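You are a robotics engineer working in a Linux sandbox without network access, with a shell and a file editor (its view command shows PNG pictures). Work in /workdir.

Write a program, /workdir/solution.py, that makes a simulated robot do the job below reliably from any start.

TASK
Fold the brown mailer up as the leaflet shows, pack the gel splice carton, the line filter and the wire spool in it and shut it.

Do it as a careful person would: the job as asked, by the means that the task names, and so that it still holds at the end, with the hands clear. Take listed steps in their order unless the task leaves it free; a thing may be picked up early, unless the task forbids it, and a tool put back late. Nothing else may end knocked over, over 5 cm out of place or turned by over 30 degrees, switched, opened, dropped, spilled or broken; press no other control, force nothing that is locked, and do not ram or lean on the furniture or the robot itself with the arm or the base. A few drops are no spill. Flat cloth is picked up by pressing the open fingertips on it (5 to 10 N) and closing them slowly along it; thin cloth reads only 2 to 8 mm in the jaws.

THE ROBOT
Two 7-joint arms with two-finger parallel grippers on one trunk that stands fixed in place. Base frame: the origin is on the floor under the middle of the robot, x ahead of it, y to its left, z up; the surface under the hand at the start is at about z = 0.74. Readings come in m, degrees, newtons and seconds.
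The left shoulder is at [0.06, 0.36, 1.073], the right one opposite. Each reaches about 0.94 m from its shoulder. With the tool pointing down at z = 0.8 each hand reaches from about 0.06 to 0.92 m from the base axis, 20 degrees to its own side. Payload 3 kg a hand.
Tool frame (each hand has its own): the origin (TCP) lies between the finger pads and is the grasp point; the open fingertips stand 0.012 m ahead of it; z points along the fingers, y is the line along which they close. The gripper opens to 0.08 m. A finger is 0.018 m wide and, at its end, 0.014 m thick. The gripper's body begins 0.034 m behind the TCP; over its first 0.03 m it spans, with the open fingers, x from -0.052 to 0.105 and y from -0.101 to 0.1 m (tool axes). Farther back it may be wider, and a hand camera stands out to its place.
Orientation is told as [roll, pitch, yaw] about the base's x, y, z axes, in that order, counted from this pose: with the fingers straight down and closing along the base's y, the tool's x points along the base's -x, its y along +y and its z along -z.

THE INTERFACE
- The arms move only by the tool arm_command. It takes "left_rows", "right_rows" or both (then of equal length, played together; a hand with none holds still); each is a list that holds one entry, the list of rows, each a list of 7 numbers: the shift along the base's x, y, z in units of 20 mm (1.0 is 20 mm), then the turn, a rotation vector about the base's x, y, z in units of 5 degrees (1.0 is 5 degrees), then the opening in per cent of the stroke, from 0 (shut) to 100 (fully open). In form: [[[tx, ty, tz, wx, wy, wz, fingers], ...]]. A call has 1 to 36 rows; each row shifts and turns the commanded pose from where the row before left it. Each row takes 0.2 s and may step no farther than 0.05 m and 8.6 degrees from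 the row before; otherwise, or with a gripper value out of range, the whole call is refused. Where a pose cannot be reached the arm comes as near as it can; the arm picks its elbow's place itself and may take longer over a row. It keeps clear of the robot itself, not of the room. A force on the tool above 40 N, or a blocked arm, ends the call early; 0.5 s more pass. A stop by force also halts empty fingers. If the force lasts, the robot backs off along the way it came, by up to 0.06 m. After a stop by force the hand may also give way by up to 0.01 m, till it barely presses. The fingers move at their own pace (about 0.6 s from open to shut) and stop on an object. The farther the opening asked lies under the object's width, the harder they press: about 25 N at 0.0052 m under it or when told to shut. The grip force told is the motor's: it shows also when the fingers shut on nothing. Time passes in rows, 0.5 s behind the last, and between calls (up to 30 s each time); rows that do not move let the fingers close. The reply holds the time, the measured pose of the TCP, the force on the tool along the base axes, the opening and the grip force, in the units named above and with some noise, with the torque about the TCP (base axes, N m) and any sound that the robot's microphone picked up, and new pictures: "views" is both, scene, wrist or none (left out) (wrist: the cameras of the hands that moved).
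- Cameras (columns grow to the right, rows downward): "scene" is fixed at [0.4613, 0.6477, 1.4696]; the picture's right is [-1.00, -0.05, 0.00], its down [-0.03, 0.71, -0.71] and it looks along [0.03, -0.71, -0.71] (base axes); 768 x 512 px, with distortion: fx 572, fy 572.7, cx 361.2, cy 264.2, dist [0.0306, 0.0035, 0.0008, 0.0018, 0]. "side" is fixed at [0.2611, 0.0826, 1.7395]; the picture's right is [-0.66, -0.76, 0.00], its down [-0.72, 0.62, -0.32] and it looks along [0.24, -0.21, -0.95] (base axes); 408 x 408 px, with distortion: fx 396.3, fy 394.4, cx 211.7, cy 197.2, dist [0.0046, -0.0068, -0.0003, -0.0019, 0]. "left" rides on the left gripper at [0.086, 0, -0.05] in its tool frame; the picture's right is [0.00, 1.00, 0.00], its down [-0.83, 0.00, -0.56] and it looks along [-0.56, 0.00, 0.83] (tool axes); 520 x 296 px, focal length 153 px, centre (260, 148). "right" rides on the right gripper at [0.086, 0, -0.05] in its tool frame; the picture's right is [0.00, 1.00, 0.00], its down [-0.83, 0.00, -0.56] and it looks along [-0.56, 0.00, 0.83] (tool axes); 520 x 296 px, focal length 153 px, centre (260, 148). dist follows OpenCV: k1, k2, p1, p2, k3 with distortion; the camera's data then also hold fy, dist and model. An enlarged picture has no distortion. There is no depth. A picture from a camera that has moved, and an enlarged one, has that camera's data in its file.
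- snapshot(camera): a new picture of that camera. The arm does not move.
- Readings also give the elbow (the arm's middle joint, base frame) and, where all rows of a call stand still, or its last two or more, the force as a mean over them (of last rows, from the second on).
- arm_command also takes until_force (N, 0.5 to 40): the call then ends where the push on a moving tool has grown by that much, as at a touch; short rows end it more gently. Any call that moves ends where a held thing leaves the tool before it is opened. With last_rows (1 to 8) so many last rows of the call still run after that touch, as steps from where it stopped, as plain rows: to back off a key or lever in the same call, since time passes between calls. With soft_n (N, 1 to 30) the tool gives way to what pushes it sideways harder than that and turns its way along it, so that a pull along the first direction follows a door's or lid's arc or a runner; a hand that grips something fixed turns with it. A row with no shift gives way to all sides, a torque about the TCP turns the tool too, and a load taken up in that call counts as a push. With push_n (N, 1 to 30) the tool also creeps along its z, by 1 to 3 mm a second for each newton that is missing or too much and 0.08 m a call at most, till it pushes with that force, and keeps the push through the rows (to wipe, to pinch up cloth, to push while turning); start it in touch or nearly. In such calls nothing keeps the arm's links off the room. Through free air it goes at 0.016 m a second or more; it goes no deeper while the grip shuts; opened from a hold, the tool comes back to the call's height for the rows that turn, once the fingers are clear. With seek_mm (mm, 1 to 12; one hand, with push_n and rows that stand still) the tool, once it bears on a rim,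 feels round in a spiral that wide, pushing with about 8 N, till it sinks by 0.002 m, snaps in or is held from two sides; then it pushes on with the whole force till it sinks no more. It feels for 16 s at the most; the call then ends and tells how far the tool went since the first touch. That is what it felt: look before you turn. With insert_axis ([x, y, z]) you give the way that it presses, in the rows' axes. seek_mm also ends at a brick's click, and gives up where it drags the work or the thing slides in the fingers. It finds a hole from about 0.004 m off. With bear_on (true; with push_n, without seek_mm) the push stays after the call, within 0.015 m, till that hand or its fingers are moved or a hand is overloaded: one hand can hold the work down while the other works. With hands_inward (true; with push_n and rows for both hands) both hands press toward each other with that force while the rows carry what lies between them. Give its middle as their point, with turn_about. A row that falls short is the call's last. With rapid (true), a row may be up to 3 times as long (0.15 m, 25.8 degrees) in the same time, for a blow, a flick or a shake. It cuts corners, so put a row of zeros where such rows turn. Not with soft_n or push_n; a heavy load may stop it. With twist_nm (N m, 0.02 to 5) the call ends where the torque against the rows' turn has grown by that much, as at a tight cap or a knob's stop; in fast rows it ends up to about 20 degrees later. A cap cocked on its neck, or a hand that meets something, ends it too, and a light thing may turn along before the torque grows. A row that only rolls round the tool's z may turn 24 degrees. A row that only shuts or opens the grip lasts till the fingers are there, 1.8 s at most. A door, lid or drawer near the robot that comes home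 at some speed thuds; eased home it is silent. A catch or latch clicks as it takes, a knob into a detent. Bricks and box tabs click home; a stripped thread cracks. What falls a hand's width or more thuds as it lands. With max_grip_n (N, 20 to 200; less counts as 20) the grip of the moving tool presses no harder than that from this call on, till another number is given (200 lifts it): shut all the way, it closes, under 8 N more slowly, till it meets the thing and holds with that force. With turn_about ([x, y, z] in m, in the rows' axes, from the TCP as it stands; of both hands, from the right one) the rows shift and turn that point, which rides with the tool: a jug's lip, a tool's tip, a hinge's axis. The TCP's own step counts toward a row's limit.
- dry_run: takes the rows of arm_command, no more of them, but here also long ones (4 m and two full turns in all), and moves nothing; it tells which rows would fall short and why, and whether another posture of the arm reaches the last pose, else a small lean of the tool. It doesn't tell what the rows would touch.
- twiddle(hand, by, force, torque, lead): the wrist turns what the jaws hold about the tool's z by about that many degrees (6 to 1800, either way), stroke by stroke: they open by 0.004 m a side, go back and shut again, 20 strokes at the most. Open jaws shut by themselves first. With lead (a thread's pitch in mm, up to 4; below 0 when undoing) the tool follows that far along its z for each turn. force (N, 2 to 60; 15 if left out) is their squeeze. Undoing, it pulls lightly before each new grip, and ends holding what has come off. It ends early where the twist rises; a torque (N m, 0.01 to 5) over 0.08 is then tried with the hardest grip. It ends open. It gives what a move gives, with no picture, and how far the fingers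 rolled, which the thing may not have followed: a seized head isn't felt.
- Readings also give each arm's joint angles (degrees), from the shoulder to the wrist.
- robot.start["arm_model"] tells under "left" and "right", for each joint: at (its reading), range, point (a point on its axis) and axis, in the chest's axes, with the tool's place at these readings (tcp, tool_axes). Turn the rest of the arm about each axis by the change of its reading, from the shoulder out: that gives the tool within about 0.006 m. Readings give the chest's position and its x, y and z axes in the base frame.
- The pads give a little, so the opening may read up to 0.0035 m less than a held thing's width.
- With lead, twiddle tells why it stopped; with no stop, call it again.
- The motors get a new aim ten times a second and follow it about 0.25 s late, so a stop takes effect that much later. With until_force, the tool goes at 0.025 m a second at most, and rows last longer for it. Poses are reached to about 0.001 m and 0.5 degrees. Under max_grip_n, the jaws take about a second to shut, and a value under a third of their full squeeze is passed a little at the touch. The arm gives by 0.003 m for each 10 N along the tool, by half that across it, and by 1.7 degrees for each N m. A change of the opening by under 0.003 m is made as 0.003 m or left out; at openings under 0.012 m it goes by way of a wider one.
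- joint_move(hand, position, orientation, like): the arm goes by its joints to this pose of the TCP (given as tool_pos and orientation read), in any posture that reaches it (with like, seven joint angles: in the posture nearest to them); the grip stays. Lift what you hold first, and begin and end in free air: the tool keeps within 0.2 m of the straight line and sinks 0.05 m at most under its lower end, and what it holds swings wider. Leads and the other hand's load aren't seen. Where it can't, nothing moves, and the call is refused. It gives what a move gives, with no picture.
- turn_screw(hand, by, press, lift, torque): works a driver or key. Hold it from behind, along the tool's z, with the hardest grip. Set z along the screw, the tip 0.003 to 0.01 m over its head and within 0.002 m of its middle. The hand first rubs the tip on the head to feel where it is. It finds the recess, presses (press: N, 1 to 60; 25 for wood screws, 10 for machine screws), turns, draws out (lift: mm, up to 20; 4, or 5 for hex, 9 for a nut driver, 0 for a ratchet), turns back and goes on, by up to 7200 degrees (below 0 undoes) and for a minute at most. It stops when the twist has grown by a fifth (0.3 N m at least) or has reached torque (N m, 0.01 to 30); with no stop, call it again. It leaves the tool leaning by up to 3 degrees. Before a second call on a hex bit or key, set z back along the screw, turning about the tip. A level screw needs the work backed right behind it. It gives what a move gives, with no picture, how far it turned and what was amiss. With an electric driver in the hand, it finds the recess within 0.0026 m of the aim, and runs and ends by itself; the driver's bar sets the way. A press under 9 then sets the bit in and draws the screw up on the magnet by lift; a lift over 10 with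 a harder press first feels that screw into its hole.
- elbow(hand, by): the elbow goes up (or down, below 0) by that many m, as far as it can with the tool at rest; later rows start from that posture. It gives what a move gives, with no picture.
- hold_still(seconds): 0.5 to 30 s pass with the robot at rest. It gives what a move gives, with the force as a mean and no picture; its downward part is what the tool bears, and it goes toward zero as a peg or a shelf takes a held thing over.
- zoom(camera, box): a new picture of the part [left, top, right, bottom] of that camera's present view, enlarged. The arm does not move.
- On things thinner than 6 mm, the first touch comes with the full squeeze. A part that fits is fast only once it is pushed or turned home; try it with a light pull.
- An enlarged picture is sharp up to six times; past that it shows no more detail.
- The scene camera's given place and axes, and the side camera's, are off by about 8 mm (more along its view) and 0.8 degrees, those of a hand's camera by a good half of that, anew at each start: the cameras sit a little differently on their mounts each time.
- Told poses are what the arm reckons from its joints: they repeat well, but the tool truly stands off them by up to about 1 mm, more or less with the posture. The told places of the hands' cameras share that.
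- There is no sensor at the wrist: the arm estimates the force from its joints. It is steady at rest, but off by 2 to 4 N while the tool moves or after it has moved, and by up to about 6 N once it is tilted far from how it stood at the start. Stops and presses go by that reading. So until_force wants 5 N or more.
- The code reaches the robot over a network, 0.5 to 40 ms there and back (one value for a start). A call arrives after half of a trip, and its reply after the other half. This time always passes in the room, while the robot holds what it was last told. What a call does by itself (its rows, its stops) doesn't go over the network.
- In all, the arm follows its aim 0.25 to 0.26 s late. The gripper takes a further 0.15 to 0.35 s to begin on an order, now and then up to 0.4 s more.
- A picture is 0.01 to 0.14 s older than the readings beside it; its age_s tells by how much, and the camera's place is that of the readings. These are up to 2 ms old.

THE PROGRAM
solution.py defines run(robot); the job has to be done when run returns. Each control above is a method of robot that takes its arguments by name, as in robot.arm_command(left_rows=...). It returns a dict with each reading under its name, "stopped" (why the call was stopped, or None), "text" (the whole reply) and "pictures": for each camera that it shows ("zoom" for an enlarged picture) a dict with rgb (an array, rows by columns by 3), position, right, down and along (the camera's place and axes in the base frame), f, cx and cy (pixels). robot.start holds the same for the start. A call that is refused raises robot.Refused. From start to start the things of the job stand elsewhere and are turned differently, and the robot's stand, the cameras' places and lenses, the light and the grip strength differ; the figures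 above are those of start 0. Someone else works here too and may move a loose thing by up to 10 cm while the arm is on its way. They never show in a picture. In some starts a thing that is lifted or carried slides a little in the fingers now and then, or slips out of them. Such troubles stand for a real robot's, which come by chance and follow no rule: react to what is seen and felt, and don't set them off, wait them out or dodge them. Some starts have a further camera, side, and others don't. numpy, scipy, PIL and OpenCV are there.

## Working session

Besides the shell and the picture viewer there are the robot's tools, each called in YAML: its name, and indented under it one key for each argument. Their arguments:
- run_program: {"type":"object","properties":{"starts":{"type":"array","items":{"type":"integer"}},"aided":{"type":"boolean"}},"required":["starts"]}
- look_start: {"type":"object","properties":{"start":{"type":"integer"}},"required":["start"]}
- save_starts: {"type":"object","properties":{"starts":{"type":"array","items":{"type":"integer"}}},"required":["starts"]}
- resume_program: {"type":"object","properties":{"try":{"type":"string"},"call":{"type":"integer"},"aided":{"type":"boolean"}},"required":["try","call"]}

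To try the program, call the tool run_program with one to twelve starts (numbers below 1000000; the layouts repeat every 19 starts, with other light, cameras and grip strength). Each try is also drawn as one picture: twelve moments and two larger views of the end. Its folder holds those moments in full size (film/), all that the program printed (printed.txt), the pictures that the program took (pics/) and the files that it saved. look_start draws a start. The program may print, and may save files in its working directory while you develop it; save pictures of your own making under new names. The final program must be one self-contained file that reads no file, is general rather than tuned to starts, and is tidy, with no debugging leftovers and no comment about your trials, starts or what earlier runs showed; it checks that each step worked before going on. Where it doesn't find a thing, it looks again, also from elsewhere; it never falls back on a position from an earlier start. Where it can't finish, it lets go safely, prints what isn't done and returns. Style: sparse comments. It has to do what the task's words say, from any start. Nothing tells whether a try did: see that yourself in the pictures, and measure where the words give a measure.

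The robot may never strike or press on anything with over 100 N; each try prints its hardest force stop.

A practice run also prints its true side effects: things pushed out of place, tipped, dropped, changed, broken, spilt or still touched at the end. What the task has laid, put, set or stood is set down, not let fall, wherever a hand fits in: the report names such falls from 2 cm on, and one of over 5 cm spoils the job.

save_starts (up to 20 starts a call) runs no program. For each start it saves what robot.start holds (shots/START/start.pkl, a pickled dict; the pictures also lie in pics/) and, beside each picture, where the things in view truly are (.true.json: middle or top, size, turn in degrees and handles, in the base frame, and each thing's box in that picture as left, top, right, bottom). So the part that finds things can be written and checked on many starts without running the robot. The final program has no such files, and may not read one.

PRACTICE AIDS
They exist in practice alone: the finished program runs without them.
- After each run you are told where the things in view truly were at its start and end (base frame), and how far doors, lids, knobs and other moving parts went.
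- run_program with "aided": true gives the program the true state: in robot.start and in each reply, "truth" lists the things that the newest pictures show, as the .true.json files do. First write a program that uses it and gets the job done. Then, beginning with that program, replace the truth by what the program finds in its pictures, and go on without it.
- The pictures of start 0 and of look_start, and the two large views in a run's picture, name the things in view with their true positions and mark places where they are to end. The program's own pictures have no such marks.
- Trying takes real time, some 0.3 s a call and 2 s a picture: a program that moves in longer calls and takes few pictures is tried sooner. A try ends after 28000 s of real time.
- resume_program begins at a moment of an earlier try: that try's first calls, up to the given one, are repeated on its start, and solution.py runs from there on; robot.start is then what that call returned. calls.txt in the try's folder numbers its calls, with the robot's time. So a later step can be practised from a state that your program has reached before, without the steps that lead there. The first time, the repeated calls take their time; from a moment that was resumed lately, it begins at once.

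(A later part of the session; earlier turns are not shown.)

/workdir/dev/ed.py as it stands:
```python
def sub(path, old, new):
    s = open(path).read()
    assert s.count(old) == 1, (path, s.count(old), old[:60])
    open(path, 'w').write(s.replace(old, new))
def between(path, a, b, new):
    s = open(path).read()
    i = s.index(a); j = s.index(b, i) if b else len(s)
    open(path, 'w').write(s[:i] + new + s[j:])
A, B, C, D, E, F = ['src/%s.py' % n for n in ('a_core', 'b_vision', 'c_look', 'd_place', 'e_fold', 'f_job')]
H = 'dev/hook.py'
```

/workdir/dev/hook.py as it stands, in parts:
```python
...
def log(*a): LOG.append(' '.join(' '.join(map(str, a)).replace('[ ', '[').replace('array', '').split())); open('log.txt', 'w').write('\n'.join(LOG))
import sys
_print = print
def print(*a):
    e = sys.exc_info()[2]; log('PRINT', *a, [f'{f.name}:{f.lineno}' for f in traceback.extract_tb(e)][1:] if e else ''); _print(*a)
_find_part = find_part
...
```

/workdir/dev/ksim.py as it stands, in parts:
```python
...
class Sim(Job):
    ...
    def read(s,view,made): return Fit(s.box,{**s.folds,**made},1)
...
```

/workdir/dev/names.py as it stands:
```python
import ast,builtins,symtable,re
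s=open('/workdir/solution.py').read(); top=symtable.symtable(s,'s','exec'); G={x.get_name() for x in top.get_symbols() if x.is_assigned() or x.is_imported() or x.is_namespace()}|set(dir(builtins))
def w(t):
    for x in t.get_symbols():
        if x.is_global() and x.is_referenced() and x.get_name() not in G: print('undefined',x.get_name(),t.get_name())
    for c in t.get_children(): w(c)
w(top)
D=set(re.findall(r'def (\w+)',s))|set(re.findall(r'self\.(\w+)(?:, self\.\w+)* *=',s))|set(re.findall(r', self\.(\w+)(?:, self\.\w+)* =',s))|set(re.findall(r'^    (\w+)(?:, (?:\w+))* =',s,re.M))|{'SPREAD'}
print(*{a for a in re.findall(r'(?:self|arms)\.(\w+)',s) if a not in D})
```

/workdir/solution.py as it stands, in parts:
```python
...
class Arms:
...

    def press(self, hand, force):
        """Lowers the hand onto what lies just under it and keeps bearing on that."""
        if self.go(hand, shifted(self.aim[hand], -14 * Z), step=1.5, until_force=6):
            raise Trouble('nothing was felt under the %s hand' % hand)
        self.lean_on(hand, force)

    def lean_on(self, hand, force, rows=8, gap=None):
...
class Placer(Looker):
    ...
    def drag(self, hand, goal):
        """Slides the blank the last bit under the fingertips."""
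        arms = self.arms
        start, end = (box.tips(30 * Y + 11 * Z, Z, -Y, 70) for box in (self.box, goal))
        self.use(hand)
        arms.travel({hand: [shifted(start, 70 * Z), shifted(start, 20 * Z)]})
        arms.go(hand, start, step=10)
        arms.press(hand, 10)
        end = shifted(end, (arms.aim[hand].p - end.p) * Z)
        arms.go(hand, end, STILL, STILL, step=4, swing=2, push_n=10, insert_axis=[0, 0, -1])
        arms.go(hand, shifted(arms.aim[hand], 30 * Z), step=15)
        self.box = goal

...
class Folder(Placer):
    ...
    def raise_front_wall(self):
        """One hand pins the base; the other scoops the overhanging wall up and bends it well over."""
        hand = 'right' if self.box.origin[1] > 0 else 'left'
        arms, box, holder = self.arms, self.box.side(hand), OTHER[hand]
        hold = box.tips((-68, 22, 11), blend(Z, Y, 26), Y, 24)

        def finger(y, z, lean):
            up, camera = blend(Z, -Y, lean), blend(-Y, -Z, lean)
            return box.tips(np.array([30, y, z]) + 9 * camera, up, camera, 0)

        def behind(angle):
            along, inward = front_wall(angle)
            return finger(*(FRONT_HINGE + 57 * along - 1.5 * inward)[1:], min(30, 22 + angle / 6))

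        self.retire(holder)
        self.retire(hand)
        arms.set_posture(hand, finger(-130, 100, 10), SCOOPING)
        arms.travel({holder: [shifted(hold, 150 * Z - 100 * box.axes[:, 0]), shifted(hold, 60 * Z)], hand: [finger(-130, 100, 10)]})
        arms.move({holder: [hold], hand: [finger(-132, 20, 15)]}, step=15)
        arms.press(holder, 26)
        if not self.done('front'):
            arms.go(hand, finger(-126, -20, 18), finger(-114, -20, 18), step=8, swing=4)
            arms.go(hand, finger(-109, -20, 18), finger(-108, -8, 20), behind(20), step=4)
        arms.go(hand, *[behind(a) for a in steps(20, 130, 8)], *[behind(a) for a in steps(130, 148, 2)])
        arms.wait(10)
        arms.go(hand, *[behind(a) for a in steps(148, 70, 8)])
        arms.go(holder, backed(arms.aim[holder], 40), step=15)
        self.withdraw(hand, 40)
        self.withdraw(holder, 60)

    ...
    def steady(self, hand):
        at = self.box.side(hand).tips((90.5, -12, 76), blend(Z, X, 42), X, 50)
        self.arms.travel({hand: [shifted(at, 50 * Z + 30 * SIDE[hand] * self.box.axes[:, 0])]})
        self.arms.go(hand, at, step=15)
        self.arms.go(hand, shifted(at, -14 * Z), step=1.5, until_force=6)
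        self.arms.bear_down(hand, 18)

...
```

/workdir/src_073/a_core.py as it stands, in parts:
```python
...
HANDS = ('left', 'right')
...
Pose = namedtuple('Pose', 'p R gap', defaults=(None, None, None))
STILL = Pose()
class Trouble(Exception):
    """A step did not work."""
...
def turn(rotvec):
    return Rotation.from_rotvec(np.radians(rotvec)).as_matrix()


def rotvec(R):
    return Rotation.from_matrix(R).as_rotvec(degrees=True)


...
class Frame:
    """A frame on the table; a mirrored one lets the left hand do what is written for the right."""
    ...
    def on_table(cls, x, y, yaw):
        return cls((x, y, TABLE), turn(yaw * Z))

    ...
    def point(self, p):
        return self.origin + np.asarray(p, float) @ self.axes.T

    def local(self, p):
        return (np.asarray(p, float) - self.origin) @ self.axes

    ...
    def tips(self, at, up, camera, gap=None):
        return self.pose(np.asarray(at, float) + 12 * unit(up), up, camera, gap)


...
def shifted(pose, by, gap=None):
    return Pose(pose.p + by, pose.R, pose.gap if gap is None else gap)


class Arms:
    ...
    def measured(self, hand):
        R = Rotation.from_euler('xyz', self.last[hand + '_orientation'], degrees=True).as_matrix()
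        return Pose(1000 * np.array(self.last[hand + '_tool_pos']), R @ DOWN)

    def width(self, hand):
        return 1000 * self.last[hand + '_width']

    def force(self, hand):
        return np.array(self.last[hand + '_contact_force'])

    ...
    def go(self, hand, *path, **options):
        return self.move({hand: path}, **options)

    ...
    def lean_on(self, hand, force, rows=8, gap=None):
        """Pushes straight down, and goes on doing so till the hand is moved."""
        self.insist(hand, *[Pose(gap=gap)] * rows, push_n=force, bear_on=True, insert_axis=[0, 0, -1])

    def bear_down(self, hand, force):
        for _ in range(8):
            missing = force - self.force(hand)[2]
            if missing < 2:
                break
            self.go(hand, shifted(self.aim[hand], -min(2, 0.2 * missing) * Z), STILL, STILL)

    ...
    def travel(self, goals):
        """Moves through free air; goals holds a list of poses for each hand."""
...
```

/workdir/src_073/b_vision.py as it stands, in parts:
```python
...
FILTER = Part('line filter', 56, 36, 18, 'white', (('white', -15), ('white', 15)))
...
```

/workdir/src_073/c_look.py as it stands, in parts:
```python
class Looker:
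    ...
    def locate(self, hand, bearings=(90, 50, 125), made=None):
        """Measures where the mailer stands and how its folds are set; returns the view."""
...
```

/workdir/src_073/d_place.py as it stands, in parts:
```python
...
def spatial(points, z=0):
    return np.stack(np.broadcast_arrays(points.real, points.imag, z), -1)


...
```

```bash
cd /workdir; cat dev/hook.py; cat dev/exp.py; dev/lg 73 start25 | sed -n 1,40p | cut -c1-200
```

```text
import pickle, traceback
np.set_printoptions(precision=1, suppress=True, linewidth=200, legacy='1.25')
def things(r): return {t['name'].replace('brown mailer ', ''): t for t in r.get('truth') or []}
NAMES = {'front': 'front wall', 'back': 'back wall', 'lid': 'lid', 'tuck': 'tuck flap'}
for h in HANDS: NAMES.update({h + ' front ear': h + ' front ear', h + ' back ear': h + ' back ear', h + ' wing': h + ' lid wing', h + ' outer': h + ' outer wall', h + ' top': h + ' wall top', h + ' inner': h + ' inner wall'})
def short(n): return ''.join(w[0] for w in n.split()).upper() if ' ' in n else n
class Spy:
    def __init__(s, r): s.r = r; s.start = r.start; s.Refused = r.Refused; s.n = 0; s.T = {}; s.cams = None
    def __getattr__(s, k):
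        def f(**kw):
            try: out = getattr(s.r, k)(**kw); s.n += 1
            except s.Refused as e: log('   REFUSED', s.n, k, str(e)[:200]); raise
            if k == 'zoom': s.T = things(out); s.pic = out['pictures']['zoom']
            if out.get('stopped'): LOG.append(f"   ! {s.n} {out['stopped'][11:74]}")
            for l in out['text'].split('\n'):
                if 'heard' in l or 'out of reach' in l: LOG.append(f'   ! {s.n} {l[:300]}')
            if k == 'joint_move': log('   joint_move', s.n, kw['hand'], s.job.arms.last[kw['hand'] + '_joint angles'], out[kw['hand'] + '_joint angles'])
            if k in ('arm_command', 'joint_move'): open('joints.txt', 'a').write(repr((s.n, [f.name for f in traceback.extract_stack()][-7:-1], out['left_joint angles'], out['right_joint angles'])) + '\n')
            if k == 'arm_command' and s.cams: s.trace(out, kw)
            return out
        return f
    def trace(s, out, kw):
        T = {}
        for c in s.cams.split(): T.update(things(s.r.snapshot(camera=c))); s.n += 1
        m = T.get('brown mailer'); b = s.job.box; e = ''
        if m: e = 'box %s %.1f t%.0f' % (b.local(np.array(m['centre']) * 1000).round().astype(int), wrap(m['yaw'] - b.yaw), m.get('tilt', 0))
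        f = ' '.join('%s=%.0f' % (short(n), T[t]['now']) for n, t in NAMES.items() if abs(T.get(t, {}).get('now', 0)) > 2 and not ('wing' in n and T[t]['now'] < 12) and not (('ear' in n or 'outer' in n) and abs(T[t]['now'] - 91) < 4))
        h = ' '.join('%s%s w%.1f/%.0f F%s' % (h[0], b.local(np.array(out[h + '_tool_pos']) * 1000).round().astype(int), out[h + '_width'] * 1000, out[h + '_grasp_force'], (np.array(out[h + '_contact_force']) @ b.axes).round().astype(int)) for h in HANDS)
        g = ' '.join('%s@%s' % (short(n), b.local(np.array(T[NAMES[n]]['centre']) * 1000).round().astype(int)) for n in SHOW if NAMES[n] in T)
        log('    .%d' % s.n, h, e, f, g)
LOG = []; SHOW = ['lid']
def log(*a): LOG.append(' '.join(' '.join(map(str, a)).replace('[ ', '[').replace('array', '').split())); open('log.txt', 'w').write('\n'.join(LOG))
import sys
_print = print
def print(*a):
    e = sys.exc_info()[2]; log('PRINT', *a, [f'{f.name}:{f.lineno}' for f in traceback.extract_tb(e)][1:] if e else ''); _print(*a)
_find_part = find_part
def find_part(*a):
    out = _find_part(*a); find_part.q = round(out[1], 2); return out
class Dev(Job):
    def read(s, view, made):
        fit = super().read(view, made)
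        T = s.robot.T; m = T.get('brown mailer'); e = ''
        if m: e = 'err %s %.1f' % (-fit.box.local(np.array(m['centre']) * 1000)[:2], wrap(fit.box.yaw - m['yaw']))
        f = ' '.join('%s=%.0f' % (short(n), a) + ('/%.0f' % T[NAMES[n]]['now'] if 'now' in T.get(NAMES[n], {}) else '') for n, a in fit.folds.items() if a and (a != 90 or n in made) and not ('ear' in n and 86 < a < 97 and n not in made))
        items = ' '.join('%s%s%.0f' % (p.name[0], fit.box.local(np.array(T[p.name]['centre']) * 1000).round().astype(int), wrap(T[p.name]['yaw'] - fit.box.yaw - 90, 180)) + (' t%.0f' % T[p.name]['tilt'] if T[p.name].get('tilt', 0) > 3 else '') for p in PARTS if p.name in T and s.done('left inner') and abs(fit.box.local(np.array(T[p.name]['centre']) * 1000)).max() < 100)
        log('  %d seen' % s.robot.n, s.table.frame.local(fit.box.origin)[:2], '%.1f a%.2f m%d' % (wrap(fit.box.yaw - s.table.frame.yaw), fit.agree, view.misfit(fit.box, fit.folds)), e, f, items)
        pickle.dump((s.robot.pic, view.mount, view.clear, fit.box.origin, fit.box.axes, fit.folds, T), open('v%03d.pkl' % s.robot.n, 'wb'))
        return fit
    def push(s, p): log('  push', p.hand, np.round(p.finger[0]), np.round(p.poses[-1][0]), round(np.degrees(p.poses[-1][1]))); super().push(p)
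    def set_aside(s, p, h, b): a = s.table.frame.local(s.places[p].origin); super().set_aside(p, h, b); log('  park', p.name, a[:2], s.table.frame.local(s.places[p].origin)[:2])
    def spot(s, p, views, near=None):
        ok = super().spot(p, views, near); t = s.robot.T.get(p.name)
        log('  %d spot' % s.robot.n, p.name, ok and s.places[p].origin[:2], find_part.q, t and ok and (s.places[p].origin - np.array(t['centre']) * 1000)[:2]); return ok
    def dump(s, name):
        s.arms.wait(0.5); log('##', s.robot.n, name, 't%.0f' % s.arms.last['time_s'])
        state = {k: v for k, v in s.__dict__.items() if k not in ('robot', 'arms') and not callable(v)}
        open('state%03d.txt' % s.robot.n, 'w').write(repr(pack_state((state, s.arms.aim, s.arms.clicks, s.robot.n))))
def pack_state(x):
    if isinstance(x, Part): return ('P', PARTS.index(x))
    if isinstance(x, (Frame, Eye)): return ('O', type(x).__name__, pack_state(x.__dict__))
    if isinstance(x, tuple): return ('T', type(x).__name__, [pack_state(v) for v in x])
    if isinstance(x, dict): return ('D', [(pack_state(k), pack_state(v)) for k, v in x.items()])
    if isinstance(x, np.ndarray): return ('A', x.tolist())
    return ('V', x.item() if isinstance(x, np.generic) else x)
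def load_state(x):
    k = x[0]
    if k == 'P': return PARTS[x[1]]
    if k == 'O': o = object.__new__(globals()[x[1]]); o.__dict__.update(load_state(x[2])); return o
    if k == 'T': v = [load_state(i) for i in x[2]]; return tuple(v) if x[1] == 'tuple' else globals()[x[1]](*v)
    if k == 'D': return {load_state(a): load_state(b) for a, b in x[1]}
    return np.array(x[1]) if k == 'A' else x[1]
def run(robot):
    j = Dev(Spy(robot)); j.robot.job = j
    def traced(f, cams):
        def g(*a, **k):
            old = j.robot.cams; j.robot.cams = cams.replace('H', str(a[0]) if a else '').replace('O', OTHER.get(a[0], '') if a and isinstance(a[0], str) else '')
            try: return f(*a, **k)
            finally: j.robot.cams = old
        return g
    for name, cams in (TRACE or {}).items(): setattr(j, name, traced(getattr(j, name), cams))
    try:
        if STATE:
            d, j.arms.aim, j.arms.clicks, j.robot.n = load_state(STATE); j.__dict__.update(d); j.arms.unsure = set()
        if 'exp' in globals(): exp(j, j.arms)
        todo = list(enumerate(j.steps(), -1))
        for i, step in (todo[:1] if not STATE else []) + todo[FIRST + 1:LAST + 2]:
            if not j.attempt(*step): j.clear_off(); raise Trouble('failed: ' + step[0])
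            if i < 0: log('table', j.table[1:], j.table.frame.origin[0].round(1), j.goal, j.depth)
            j.dump(f'{step[0]} -> {i + 1}')
        log('DONE')
    except Exception as e:
        log('TROUBLE', j.robot.n, repr(e), [f'{f.name}:{f.lineno}' for f in traceback.extract_tb(e.__traceback__)][1:])
    _print(LOG[-1])

def exp(j, arms):
    f = Frame.on_table(0, 0, -90)
    def tips(x, y, z): return f.tips((-y, x, z), Z, -Y, 0)
    def where(n): arms.wait(0.5); m = arms.measured('left'); log(n, m.p + 12 * m.R[:, 2] - TABLE * Z, arms.force('left'), arms.last['left_joint angles'])
    arms.travel({'right': [f.tips((310, 400, 240), Z, -Y)]})
    arms.travel({'left': [tips(300, -120, 150)]})
    for x, y in ((250, -280), (170, -10), (200, -10)):
        arms.travel({'left': [tips(x, y, 60), tips(x, y, 12)]})
        arms.go('left', tips(x, y, -22), step=1.5, until_force=7); where('down')
        if x == 200: arms.go('left', tips(165, y, -22), step=1.5, until_force=7); where('side'); arms.go('left', tips(205, y, -22), step=5)
        arms.go('left', shifted(arms.aim['left'], 50 * Z), step=10)
    raise Trouble('end')
runs/073_start25
13 spot gel splice carton [383.1 -242.2] 0.92 [4.1 0.8]
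13 spot line filter [650.1 -229. ] 0.8 [1.1 2. ]
13 spot wire spool [683.6 259.8] 0.98 [0.6 -0.2]
table (-332, 404) 287.3 (1+101j) 150.0
## 14 find the mailer and the parts -> 0 t22
16 spot gel splice carton [381.8 -243.5] 0.93 [2.8 -0.5]
27 spot gel splice carton [536.7 -358.5] 0.94 [-0.3 -0.5]
park gel splice carton [243.4 94.7] [358.3 249.8]
30 seen [-56.1 265.2] -161.4 a0.99 m30 err [-1.2 -0.1] -0.4
33 spot line filter [651.3 -230.2] 0.79 [2.3 0.8]
44 spot line filter [686. -309.1] 0.8 [-1. -0.1]
park line filter [229.9 364.2] [308.8 399. ]
joint_move 46 right [21.6, -18.5, -8.5, 153.3, -3.9, 44.5, -29.0] [8.4, -18.2, 5.1, 153.0, 2.4, 44.9, -33.6]
48 seen [-56.5 265.4] -161.3 a0.98 m25 err [-1. -0.4] -0.3
push left (-268+266j) (-21+188j) -119
57 seen [-17.6 187.5] -119.8 a1.00 m25 err [-1. 0.1] 0.1
push right (144+325j) (-96+173j) -76
68 seen [-95.1 156.8] -76.4 a1.00 m36 err [-1.6 -1.6] 0.5
push left (-219+63j) (4+159j) -51
joint_move 70 right [28.5, -28.9, -12.1, 161.5, -7.4, 47.3, -22.0] [10.3, -28.6, 7.6, 161.7, 4.9, 46.7, -31.2]
79 seen [-5.3 177.9] -57.0 a1.00 m47 err [-0.8 -0.9] -0.0
push left (-54+385j) (-28+98j) -11
91 seen [-6.4 94.4] -11.5 a0.99 m48 err [-0.2 -0.3] -0.6
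push right (137+312j) (-15+99j) 0
joint_move 93 left [21.8, -35.0, -14.0, 165.6, -10.4, 49.2, -28.1] [6.6, -33.9, 3.1, 165.6, 2.4, 48.5, -37.5]
101 seen [-19.6 95.5] -0.8 a0.99 m172 err [-1.5 -0.2] 0.2
joint_move 103 right [24.5, -34.0, -13.8, 164.9, -9.4, 48.9, -25.9] [8.0, -33.3, 4.7, 165.1, 3.9, 48.4, -35.6]
   ! 107 row 9 (left hand): the force on the tool changed by as much as 
   ! 109 row 3 (left hand): the force on the tool passed its limit at 40
PRINT raise the front wall: a hand ran into something ['front:1371', 'place_blank:1009', 'drag:1035', 'go:180', 'move:175']
115 seen [-19.3 98.5] -0.4 a0.97 m97 err [-2.2 2.8] 0.5
   ! 119 row 8 (left hand): the force on the tool changed by as much as 
125 seen [-8.2 96.4] -0.9 a1.00 m51 err [-0. -1.2] 0.1
   ! 128 row 8 (left hand): the force on the tool changed by as much as 
134 seen [-4.5 99.8] -0.8 a1.00 m42 err [-1.3 -0.9] 0.1
joint_move 136 right [8.8, -33.5, 4.0, 165.3, 2.9, 47.9, -34.8] [-20.5, -37.0, 99.5, 156.3, 62.1, 30.2, 24.4]
   ! 140 row 6 (left hand): the force on the tool changed by as much as 
joint_move 150 right [-17.4, -38.4, 30.2, 164.9, 23.4, 52.2, -52.9] [6.7, -34.0, 3.3, 165.7, 2.5, 48.3, -37.0]
155 seen [-0.9 104.7] -0.1 a0.97 m1085 err [0.2 1. ] -0.1 front=84/84
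```

```bash
cd /workdir; cat > dev/exp.py <<'EOF'

def exp(j, arms):
    j.robot.n = 49
    arms.aim = {h: arms.measured(h)._replace(gap=min(80, arms.width(h))) for h in HANDS}
    frame = j.table.frame
    j.box = Frame(frame.point((12.5, 97.1, 0)), frame.axes @ turn(-2 * Z))
    j.places[FILTER] = Frame.on_table(485.6, -358.4, 0)
    hand = 'right'
    def show(n):
        m = arms.measured(hand); log(n, j.robot.n, frame.local(m.p), 'aim', frame.local(arms.aim[hand].p), 'F', arms.force(hand) @ frame.axes, 'T', arms.last[hand + '_ft_torque'], 'w', arms.width(hand), arms.last['stopped'])
    goal = Frame(frame.point(spatial(j.goal)), frame.axes)
    for variant in range(3):
        start, end = (box.tips(30 * Y + 11 * Z, Z, -Y, 70) for box in (j.box, goal))
        arms.travel({hand: [shifted(start, 70 * Z), shifted(start, 20 * Z)]}); show('over')
        arms.go(hand, start, step=10); show('start')
        try:
            arms.go(hand, shifted(arms.aim[hand], -14 * Z), step=1.5, until_force=6); show('touch')
            if variant == 0:
                arms.lean_on(hand, 10); show('lean'); log(arms.last['text'][:600])
                end = shifted(end, (arms.aim[hand].p - end.p) * Z)
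                arms.go(hand, end, STILL, STILL, step=4, swing=2, push_n=10, insert_axis=[0, 0, -1]); show('dragged')
            else:
                arms.bear_down(hand, 10); show('bear')
                end = shifted(end, (arms.aim[hand].p - end.p) * Z)
                a = arms.aim[hand]
                for t in (0.25, 0.5, 0.75, 1):
                    arms.go(hand, Pose(a.p + t * (end.p - a.p), turn(t * rotvec(end.R @ a.R.T)) @ a.R), STILL, STILL, step=4, swing=2); show('drag')
        except Trouble as e:
            show('trouble'); log(arms.last['text'][:900])
        arms.go(hand, shifted(arms.aim[hand], 30 * Z), step=15)
        j.locate(hand, (0, 60, 100))
        goal = Frame(frame.point(spatial(j.goal + 15 * (variant == 1) + 8j * (variant == 1))), frame.axes @ turn(6 * (variant == 1) * Z))
    raise Trouble('end')
EOF
EXP=1 dev/mk 0 0 73 14 33
```

```text
(no output)
```

resume_program:
  try: "073_start33"
  call: 49
  aided: true

```text
start 33: the program ran to its end; ended at 127 s after 36 calls; force stops 1, the hardest at 40 N; side effects: none; picture: runs/074_start33/film.png
truly, at the start (base frame, m): brown mailer middle [0.374, -0.009, 0.741], turned -117.0 degrees; gel splice carton middle [0.594, -0.246, 0.748], turned -158.0 degrees; brown mailer inside top [0.378, -0.011, 0.743], turned -117.0 degrees; line filter middle [0.365, -0.26, 0.749], turned -3.0 degrees; wire spool middle [0.487, 0.262, 0.748], turned -69.0 degrees; brown mailer right lid wing middle [0.477, -0.176, 0.741], turned to 0.0 degrees (shut 90.0, open 0.0); brown mailer tuck flap middle [0.595, -0.122, 0.741], turned to -0.0 degrees (shut 90.0, open 0.0); brown mailer right back ear middle [0.399, -0.143, 0.741], turned to 0.0 degrees (shut 90.0,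 open 0.0); brown mailer lid middle [0.524, -0.086, 0.741], turned to -0.0 degrees (shut 90.0, open 0.0); brown mailer back wall middle [0.45, -0.048, 0.741], turned to -0.0 degrees (shut 90.0, open 0.0); leaflet middle [0.789, 0.083, 0.873], turned -85.0 degrees; brown mailer right outer wall middle [0.318, -0.117, 0.741], turned to -0.0 degrees (shut 90.0, open 0.0); brown mailer right wall top middle [0.302, -0.15, 0.741], turned to -0.0 degrees (shut 90.0, open 0.0); brown mailer right inner wall middle [0.285, -0.182, 0.741], turned to -0.0 degrees (shut 90.0, open 0.0); brown mailer left lid wing middle [0.57, 0.005, 0.741], turned to 0.0 degrees (shut 90.0, open 0.0); brown mailer left inner wall middle [0.463, 0.164, 0.741], turned to -0.0 degrees (shut 90.0, open 0.0)
truly, at the end (base frame, m): brown mailer middle [0.342, -0.011, 0.742], turned -88.0 degrees; gel splice carton middle [0.594, -0.246, 0.748], turned -158.0 degrees; brown mailer inside top [0.346, -0.011, 0.743], turned -88.0 degrees; line filter middle [0.486, -0.358, 0.749], turned 0.0 degrees; wire spool middle [0.487, 0.262, 0.748], turned -69.0 degrees; brown mailer front wall middle [0.258, -0.013, 0.742], turned to 0.0 degrees (shut 90.0, open 0.0); brown mailer left inner wall middle [0.337, 0.184, 0.742], turned to -0.0 degrees (shut 90.0, open 0.0); brown mailer left front ear middle [0.256, 0.094, 0.742], turned to 0.0 degrees (shut 90.0, open 0.0); brown mailer left wall top middle [0.338, 0.148, 0.742], turned to 0.0 degrees (shut 90.0, open 0.0); brown mailer right front ear middle [0.262, -0.121, 0.742], turned to 0.0 degrees (shut 90.0, open 0.0); brown mailer left outer wall middle [0.339, 0.111, 0.742], turned to 0.0 degrees (shut 90.0, open 0.0); brown mailer right outer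 wall middle [0.346, -0.133, 0.742], turned to 0.0 degrees (shut 90.0, open 0.0); brown mailer back wall middle [0.428, -0.009, 0.742], turned to -0.0 degrees (shut 90.0, open 0.0); brown mailer left back ear middle [0.423, 0.099, 0.742], turned to 0.1 degrees (shut 90.0, open 0.0); brown mailer right wall top middle [0.347, -0.17, 0.742], turned to 0.0 degrees (shut 90.0, open 0.0); brown mailer right back ear middle [0.429, -0.116, 0.742], turned to 0.0 degrees (shut 90.0, open 0.0)
truly, parts that move: brown mailer right lid wing turns from 90 (shut) to 0 (open) degrees: 0 at the start, 0 to 0 on the way, 0 at the end; brown mailer tuck flap turns from 90 (shut) to 0 (open) degrees: -0 at the start, -0 to -0 on the way, -0 at the end; brown mailer right back ear turns from 90 (shut) to 0 (open) degrees: 0 at the start, 0 to 0 on the way, 0 at the end; brown mailer lid turns from 90 (shut) to 0 (open) degrees: -0 at the start, -0 to -0 on the way, 0 at the end; brown mailer back wall turns from 90 (shut) to 0 (open) degrees: -0 at the start, -0 to -0 on the way, -0 at the end; brown mailer right outer wall turns from 90 (shut) to 0 (open) degrees: -0 at the start, -0 to -0 on the way, 0 at the end; brown mailer right wall top turns from 90 (shut) to 0 (open) degrees: -0 at the start, -0 to -0 on the way, 0 at the end; brown mailer right inner wall turns from 90 (shut) to 0 (open) degrees: -0 at the start, -0 to -0 on the way, -0 at the end
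TROUBLE 85 Trouble('end') ['exp:1621']
```

```bash
cd /workdir; dev/lg 74 | cut -c1-900
```

```text
runs/074_start33
over 50 [13.9 126.7 43.7] aim [13.5 127.1 43. ] F [-0.7 -2.7 -0.8] T [-0.04, -0.31, 0.04] w 70.2 None
start 51 [14. 127.2 22.4] aim [13.5 127.1 23. ] F [-0.5 -1.6 -1.7] T [-0.05, -0.2, 0.0] w 70.2 None
   ! 52 row 7 (right hand): the force on the tool changed by as much as
touch 52 [13.8 127.1 15.8] aim [13.9 127.5 15.8] F [-0.4 -2.4 0.1] T [-0.04, -0.32, 0.08] w 70.2 stopped in row 7 (right hand): the force on the tool changed by as much as was asked; the commanded pose now lies on the row's line, as far along as the tool got
lean 53 [13.8 127.2 15.6] aim [13.6 127.8 13. ] F [1.7 -4.1 8.6] T [-0.1, -0.31, 0.03] w 70.2 None
time_s: 89.2 left_tool_pos: [0.377, 0.2846, 0.9802] left_orientation: [0.1, 0.1, -45.1] left_contact_force: [-1.0, 0.1, -2.8] left_mean force: [-1.0, 0.13, -2.78] left_ft_torque: [0.0, -0.06, 0.05] left_width: 0.0 left_grasp_force: 27.1 left_joint angles: [17.4, -32.9, -4.4, 164.9, -3.4, 48.1, -29.2] left_elbow: [-0.0359, 0.3971, 1.383] right_tool_pos: [0.363, -0.0139, 0.7556] right_orientation: [0.1, 0.1, -1.8] right_contact_force: [-4.1, -1.7, 8.6] right_mean force: [-4.35, -1.98, 9.64] right_still pressing with: 10 right_ft_torque: [-0.1, -0.31, 0.03] right_width: 0.0702 right_grasp_force:
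   ! 54 row 5 (right hand): the force on the tool passed its limit at 4
trouble 54 [ 4. 129. 15.6] aim [ 3.7 129.2 15.6] F [2.5 -1. -0.1] T [0.18, -0.21, 0.04] w 70.2 stopped in row 5 (right hand): the force on the tool passed its limit at 40 N (the readings are from after the stop); the commanded pose is now the measured one
time_s: 90.6 left_tool_pos: [0.3771, 0.2847, 0.9801] left_orientation: [0.1, 0.1, -45.1] left_contact_force: [-1.0, 0.1, -2.8] left_ft_torque: [0.01, -0.06, 0.06] left_width: 0.0 left_grasp_force: 27.3 left_joint angles: [17.4, -32.9, -4.4, 164.9, -3.4, 48.1, -29.2] left_elbow: [-0.0359, 0.3971, 1.383] right_tool_pos: [0.3648, -0.0041, 0.7556] right_orientation: [0.0, 0.0, -0.8] right_contact_force: [-1.0, -2.5, -0.1] right_ft_torque: [0.18, -0.21, 0.04] right_width: 0.0702 right_grasp_force: 0.0 right_joint angles: [22.0, 29.5, 21.2, 138.5, -37.3, 17.0, 77.4] right_elbow: [0.2549, -0.2491, 1.31] right joints allow a turn about the tool's z of: [110.0, -310.0] chest position: [-0.0, -0.0001, 1.073] chest axes: [[1.0, 0.0, 0.0], [0.0, 1.0, 0.0], [0.0, 0.0, 1.0]] stops so far: 1, the hardest at 40 N stopped in row 5 (right hand): the force on the tool passed its limit at 40 N (the readings
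58 seen [9.5 98. ] -1.8 a0.97 m69 err [-1.4 -0.3] 0.2
over 59 [10.5 128.4 43.6] aim [10.5 128. 43. ] F [-2.4 -2.8 0.6] T [-0.32, -0.35, 0.1] w 70.2 None
start 60 [10.9 127.7 23.4] aim [10.5 128. 23. ] F [0.7 -1.6 -0.9] T [0.04, -0.19, 0.05] w 70.2 None
   ! 61 row 8 (right hand): the force on the tool changed by as much as
touch 61 [10.1 128.8 15.8] aim [ 9.9 128.9 16. ] F [1.8 -0.6 -0.7] T [0.13, -0.21, 0.13] w 70.2 stopped in row 8 (right hand): the force on the tool changed by as much as was asked; the commanded pose now lies on the row's line, as far along as the tool got
bear 63 [10.5 128.5 15.7] aim [ 9.9 128.9 13. ] F [3.5 -1.6 8.1] T [0.11, -0.13, 0.15] w 70.2 None
drag 64 [ 8.4 129.1 15.5] aim [ 7.6 129.4 13. ] F [3.6 -2.9 8.4] T [0.05, -0.26, 0.19] w 70.0 None
drag 65 [ 6.7 129.6 15.4] aim [ 5.4 129.9 13. ] F [3.6 -2.2 9. ] T [-0.04, -0.18, 0.09] w 70.0 None
drag 66 [ 4.2 129.4 15.5] aim [ 3.2 130.5 13. ] F [3.1 -2.7 8.6] T [-0.07, -0.27, 0.1] w 70.0 None
drag 67 [ 2.3 130.1 15.4] aim [ 1. 131. 13.] F [2.7 -4.2 11.1] T [-0.12, -0.31, 0.07] w 70.2 None
71 seen [6.1 98.9] -1.3 a0.97 m66 err [-0.8 -0.4] -0.4
over 72 [ 7. 128.6 42.8] aim [ 6.8 128.9 43. ] F [1.2 -3.4 -1.1] T [0.13, -0.36, 0.07] w 70.2 None
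start 73 [ 7.1 128.9 22.9] aim [ 6.8 128.9 23. ] F [-0.6 -1.6 0.7] T [-0.07, -0.22, 0.01] w 70.2 None
   ! 74 row 7 (right hand): the force on the tool changed by as much as
touch 74 [ 6.9 128.5 15.6] aim [ 6.7 128.9 15.3] F [1.7 -2.8 1. ] T [0.21, -0.28, -0.07] w 70.2 stopped in row 7 (right hand): the force on the tool changed by as much as was asked; the commanded pose now lies on the row's line, as far along as the tool got
bear 77 [ 6.8 128.6 15.5] aim [ 6.7 128.9 12.1] F [3.9 -4.2 9.4] T [0.17, -0.26, -0.07] w 70.0 None
drag 78 [ 7.4 130.9 15.7] aim [ 8.2 131.4 12.1] F [0.4 -5.6 8.4] T [0.15, -0.29, -0.14] w 70.2 None
drag 79 [ 8.7 133.3 15.6] aim [ 9.8 133.9 12.1] F [0.7 -5.2 9.5] T [0.15, -0.23, -0.03] w 70.2 None
drag 80 [10.6 136. 15.5] aim [11.3 136.4 12.1] F [0.9 -4.7 7.8] T [0.25, -0.24, -0.02] w 70.2 None
drag 81 [12.1 138.6 15.6] aim [12.9 138.8 12.1] F [0.9 -5. 8.4] T [0.2, -0.31, -0.04] w 70.2 None
85 seen [ 9.5 106. ] 1.7 a0.97 m65 err [-1.4 -0.2] -0.4
TROUBLE 85 Trouble('end') ['exp:1621']
```

```bash
cd /workdir; dev/lg 73 start24 | sed -n '/pack the gel/,/pack the wire/p' | cut -c1-220; dev/lg 73 start25 | sed -n '/pack the gel/,/pack the wire/p' | cut -c1-220
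```

```text
## 277 pack the gel splice carton -> 7 t506
279 spot line filter [581.3 -266.1] 0.81 [-3.7 0.9]
286 spot line filter [668.5 -297.3] 0.78 [-3.5 -0.3]
288 spot line filter [669.5 -297.3] 0.82 [-2.5 -0.3]
   ! 293 row 7 (right hand): the held thing left the tool; the commanded
297 seen [-30.4 96.6] 1.9 a0.99 m365 err [-1.3 -2.1] -0.2 front=90/89 back=88 lid=1/-1 RW=1/-0 g[24 5 11]0
299 seen [-30.3 96.8] 1.9 a1.00 m377 err [-1.1 -1.9] -0.2 front=90/89 back=88 lid=0/-1 RW=1/-0 g[24 5 11]0
301 seen [-30. 97.2] 2.2 a0.97 m375 err [-0.9 -1.5] 0.1 front=90 back=87/89 lid=2/-1 RW=1/-0 g[24 5 11]-0
303 spot line filter [628.3 -241.1] 0.74 [-3.7 -1.1]
PRINT pack the line filter: the line filter is not in the mailer ['pack:1419']
306 seen [-30.1 96.7] 1.9 a0.99 m367 err [-1. -1.9] -0.2 front=90/89 back=88 lid=1/-1 RW=1/-0 g[24 5 11]0
308 spot line filter [628.3 -240.1] 0.81 [-3.7 -0.1]
joint_move 321 right [25.0, -26.0, -12.9, 159.4, -7.8, 46.2, -26.5] [7.8, -25.6, 5.5, 159.3, 3.2, 46.2, -34.6]
324 seen [-30.8 96.7] 1.8 a0.99 m1055 err [-1.7 -1.9] -0.2 front=90/89 back=88 lid=0/-1 RW=-0/-0 g[25 5 11]0 l[-25 4 12]0
## 325 pack the line filter -> 8 t576
328 spot wire spool [791.3 242.9] 0.98 [0.3 -0.1]
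339 spot wire spool [754.9 248.4] 0.99 [-1.1 0.4]
park wire spool [-243.6 455.6] [-249. 419.2]
341 spot wire spool [756.1 248.4] 0.99 [0.1 0.4]
joint_move 354 left [33.7, -31.3, -32.9, 159.9, -21.5, 49.4, -25.8] [3.6, -26.9, -0.7, 160.5, -0.7, 46.5, -41.5]
357 seen [-28.2 98.4] 2.1 a0.97 m756 err [1. -0.4] 0.1 front=91 back=88/89 lid=-0/-1 RW=-1/-0 g[22 4 11]-0 l[-28 2 12]-0 w[20 -6 28]-67
## 358 pack the wire spool -> 9 t624
## 342 pack the gel splice carton -> 7 t634
344 spot line filter [687. -308.4] 0.82 [0. 0.6]
   ! 348 row 3 (right hand): the held thing left the tool; the commanded
352 seen [-2.8 148.8] 2.5 a0.99 m457 err [-3.6 2.3] -0.6 front=90/89 back=87 lid=1/-1 RW=1/1 g[27 -2 11]1
354 seen [-2.7 148.1] 2.0 a1.00 m470 err [-3.5 1.5] -1.0 front=90/89 back=88 lid=0/-1 RW=1/1 g[27 -1 11]1
356 seen [-2.4 150.1] 2.6 a0.95 m414 err [-3. 3.6] -0.5 front=89 back=89/89 lid=-0/-1 RW=1/1 g[26 -4 11]0
358 spot line filter [686.1 -306.2] 0.78 [0.1 0.8]
PRINT pack the line filter: the line filter is not in the mailer ['pack:1419']
361 seen [-2.6 148.2] 2.6 a0.96 m456 err [-3.3 1.6] -0.4 front=90/89 back=88 lid=1/-1 RW=1/1 g[26 -2 11]0
363 spot line filter [687.1 -306.2] 0.83 [1.1 0.8]
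joint_move 376 right [26.9, -27.0, -19.5, 159.4, -12.0, 47.0, -27.3] [5.9, -25.7, 3.0, 159.4, 1.9, 46.4, -37.8]
379 seen [-2.3 148.5] 2.6 a0.98 m1046 err [-3.1 1.9] -0.5 front=90/89 back=88 lid=1/-1 RW=1/1 g[26 -2 11]0 l[-26 -2 12]-1
## 380 pack the line filter -> 8 t692
383 spot wire spool [683.6 260.5] 1.06 [0.6 0.5]
joint_move 396 left [26.4, -27.4, -20.3, 159.5, -12.4, 47.1, -28.2] [5.4, -25.7, 2.0, 159.5, 1.5, 46.4, -38.7]
399 seen [ 0.8 147.2] 2.6 a0.99 m629 err [-0. 0.5] -0.4 front=90 back=88/89 lid=-0/-1 RW=1/1 g[23 0 11]0 l[-29 0 12]-1 w[19 -5 28]-44
## 400 pack the wire spool -> 9 t725
```

```bash
cd /workdir; python3 - <<'EOF'
exec(open('dev/ed.py').read())
sub(A, '''    def press(self, hand, force):
        """Lowers the hand onto what lies just under it and keeps bearing on that."""
        if self.go(hand, shifted(self.aim[hand], -14 * Z), step=1.5, until_force=6):
            raise Trouble('nothing was felt under the %s hand' % hand)
        self.lean_on(hand, force)
''', '''    def touch_down(self, hand):
        if self.go(hand, shifted(self.aim[hand], -14 * Z), step=1.5, until_force=6):
            raise Trouble('nothing was felt under the %s hand' % hand)
''')
sub(D, '''        """Slides the blank the last bit under the fingertips."""
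''', '''        """Slides the blank the last bit under the fingertips, which go farther because they slip on it."""
''')
sub(D, '''        arms.press(hand, 10)
        end = shifted(end, (arms.aim[hand].p - end.p) * Z)
        arms.go(hand, end, STILL, STILL, step=4, swing=2, push_n=10, insert_axis=[0, 0, -1])
''', '''        arms.touch_down(hand)
        arms.bear_down(hand, 10)
        p, R, _ = arms.aim[hand]
        arms.go(hand, Pose(p + 1.5 * (end.p - start.p), turn(1.5 * rotvec(end.R @ start.R.T)) @ R), STILL, step=4, swing=2)
''')
sub(E, '''        arms.press(holder, 26)
''', '''        arms.touch_down(holder)
        arms.lean_on(holder, 26)
''')
sub(E, '''        self.arms.go(hand, shifted(at, -14 * Z), step=1.5, until_force=6)
''', '''        self.arms.touch_down(hand)
''')
EOF
grep -n "press(" src/*.py dev/ksim.py; cat src/[a-f]_*.py > solution.py; python3 -m py_compile solution.py; python3 dev/names.py; timeout 500 python3 dev/ksim.py 10 0 3 14 2>&1 | tail -12 | cut -c1-250
```

```text
src/a_core.py:248:        with suppress(self.robot.Refused):
src/f_job.py:90:            with suppress(Trouble):

Traceback (most recent call last):
  File "/workdir/dev/ksim.py", line 69, in <module>
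    thr=float(sys.argv[1]); res=Pool(2).map(one,[int(a) for a in sys.argv[2:]] or range(19))
                                ~~~~~~~~~~~^^^^^^^^^^^^^^^^^^^^^^^^^^^^^^^^^^^^^^^^^^^^^^^^^
KeyError: 'front'
0 raise the front wall nothing was felt under the right hand
14 raise the front wall nothing was felt under the right hand
```

```bash
cd /workdir; grep -n "press\|lean_on\|bear_down" dev/ksim.py | cut -c1-200
```

```text
42:Arms.press=lambda s,h,f: s.lean_on(h,f)
43:Arms.bear_down=lambda s,h,f: None
```

```bash
cd /workdir; sed -i '42s/.*/Arms.touch_down=lambda s,h: None/' dev/ksim.py; timeout 500 python3 dev/ksim.py 10 0 3 14 2>&1 | tail -12 | cut -c1-250; dev/mk 0 11
```

```text
rows [1981, 2282, 1965] joint moves [13, 14, 10]
undefined exp run
```

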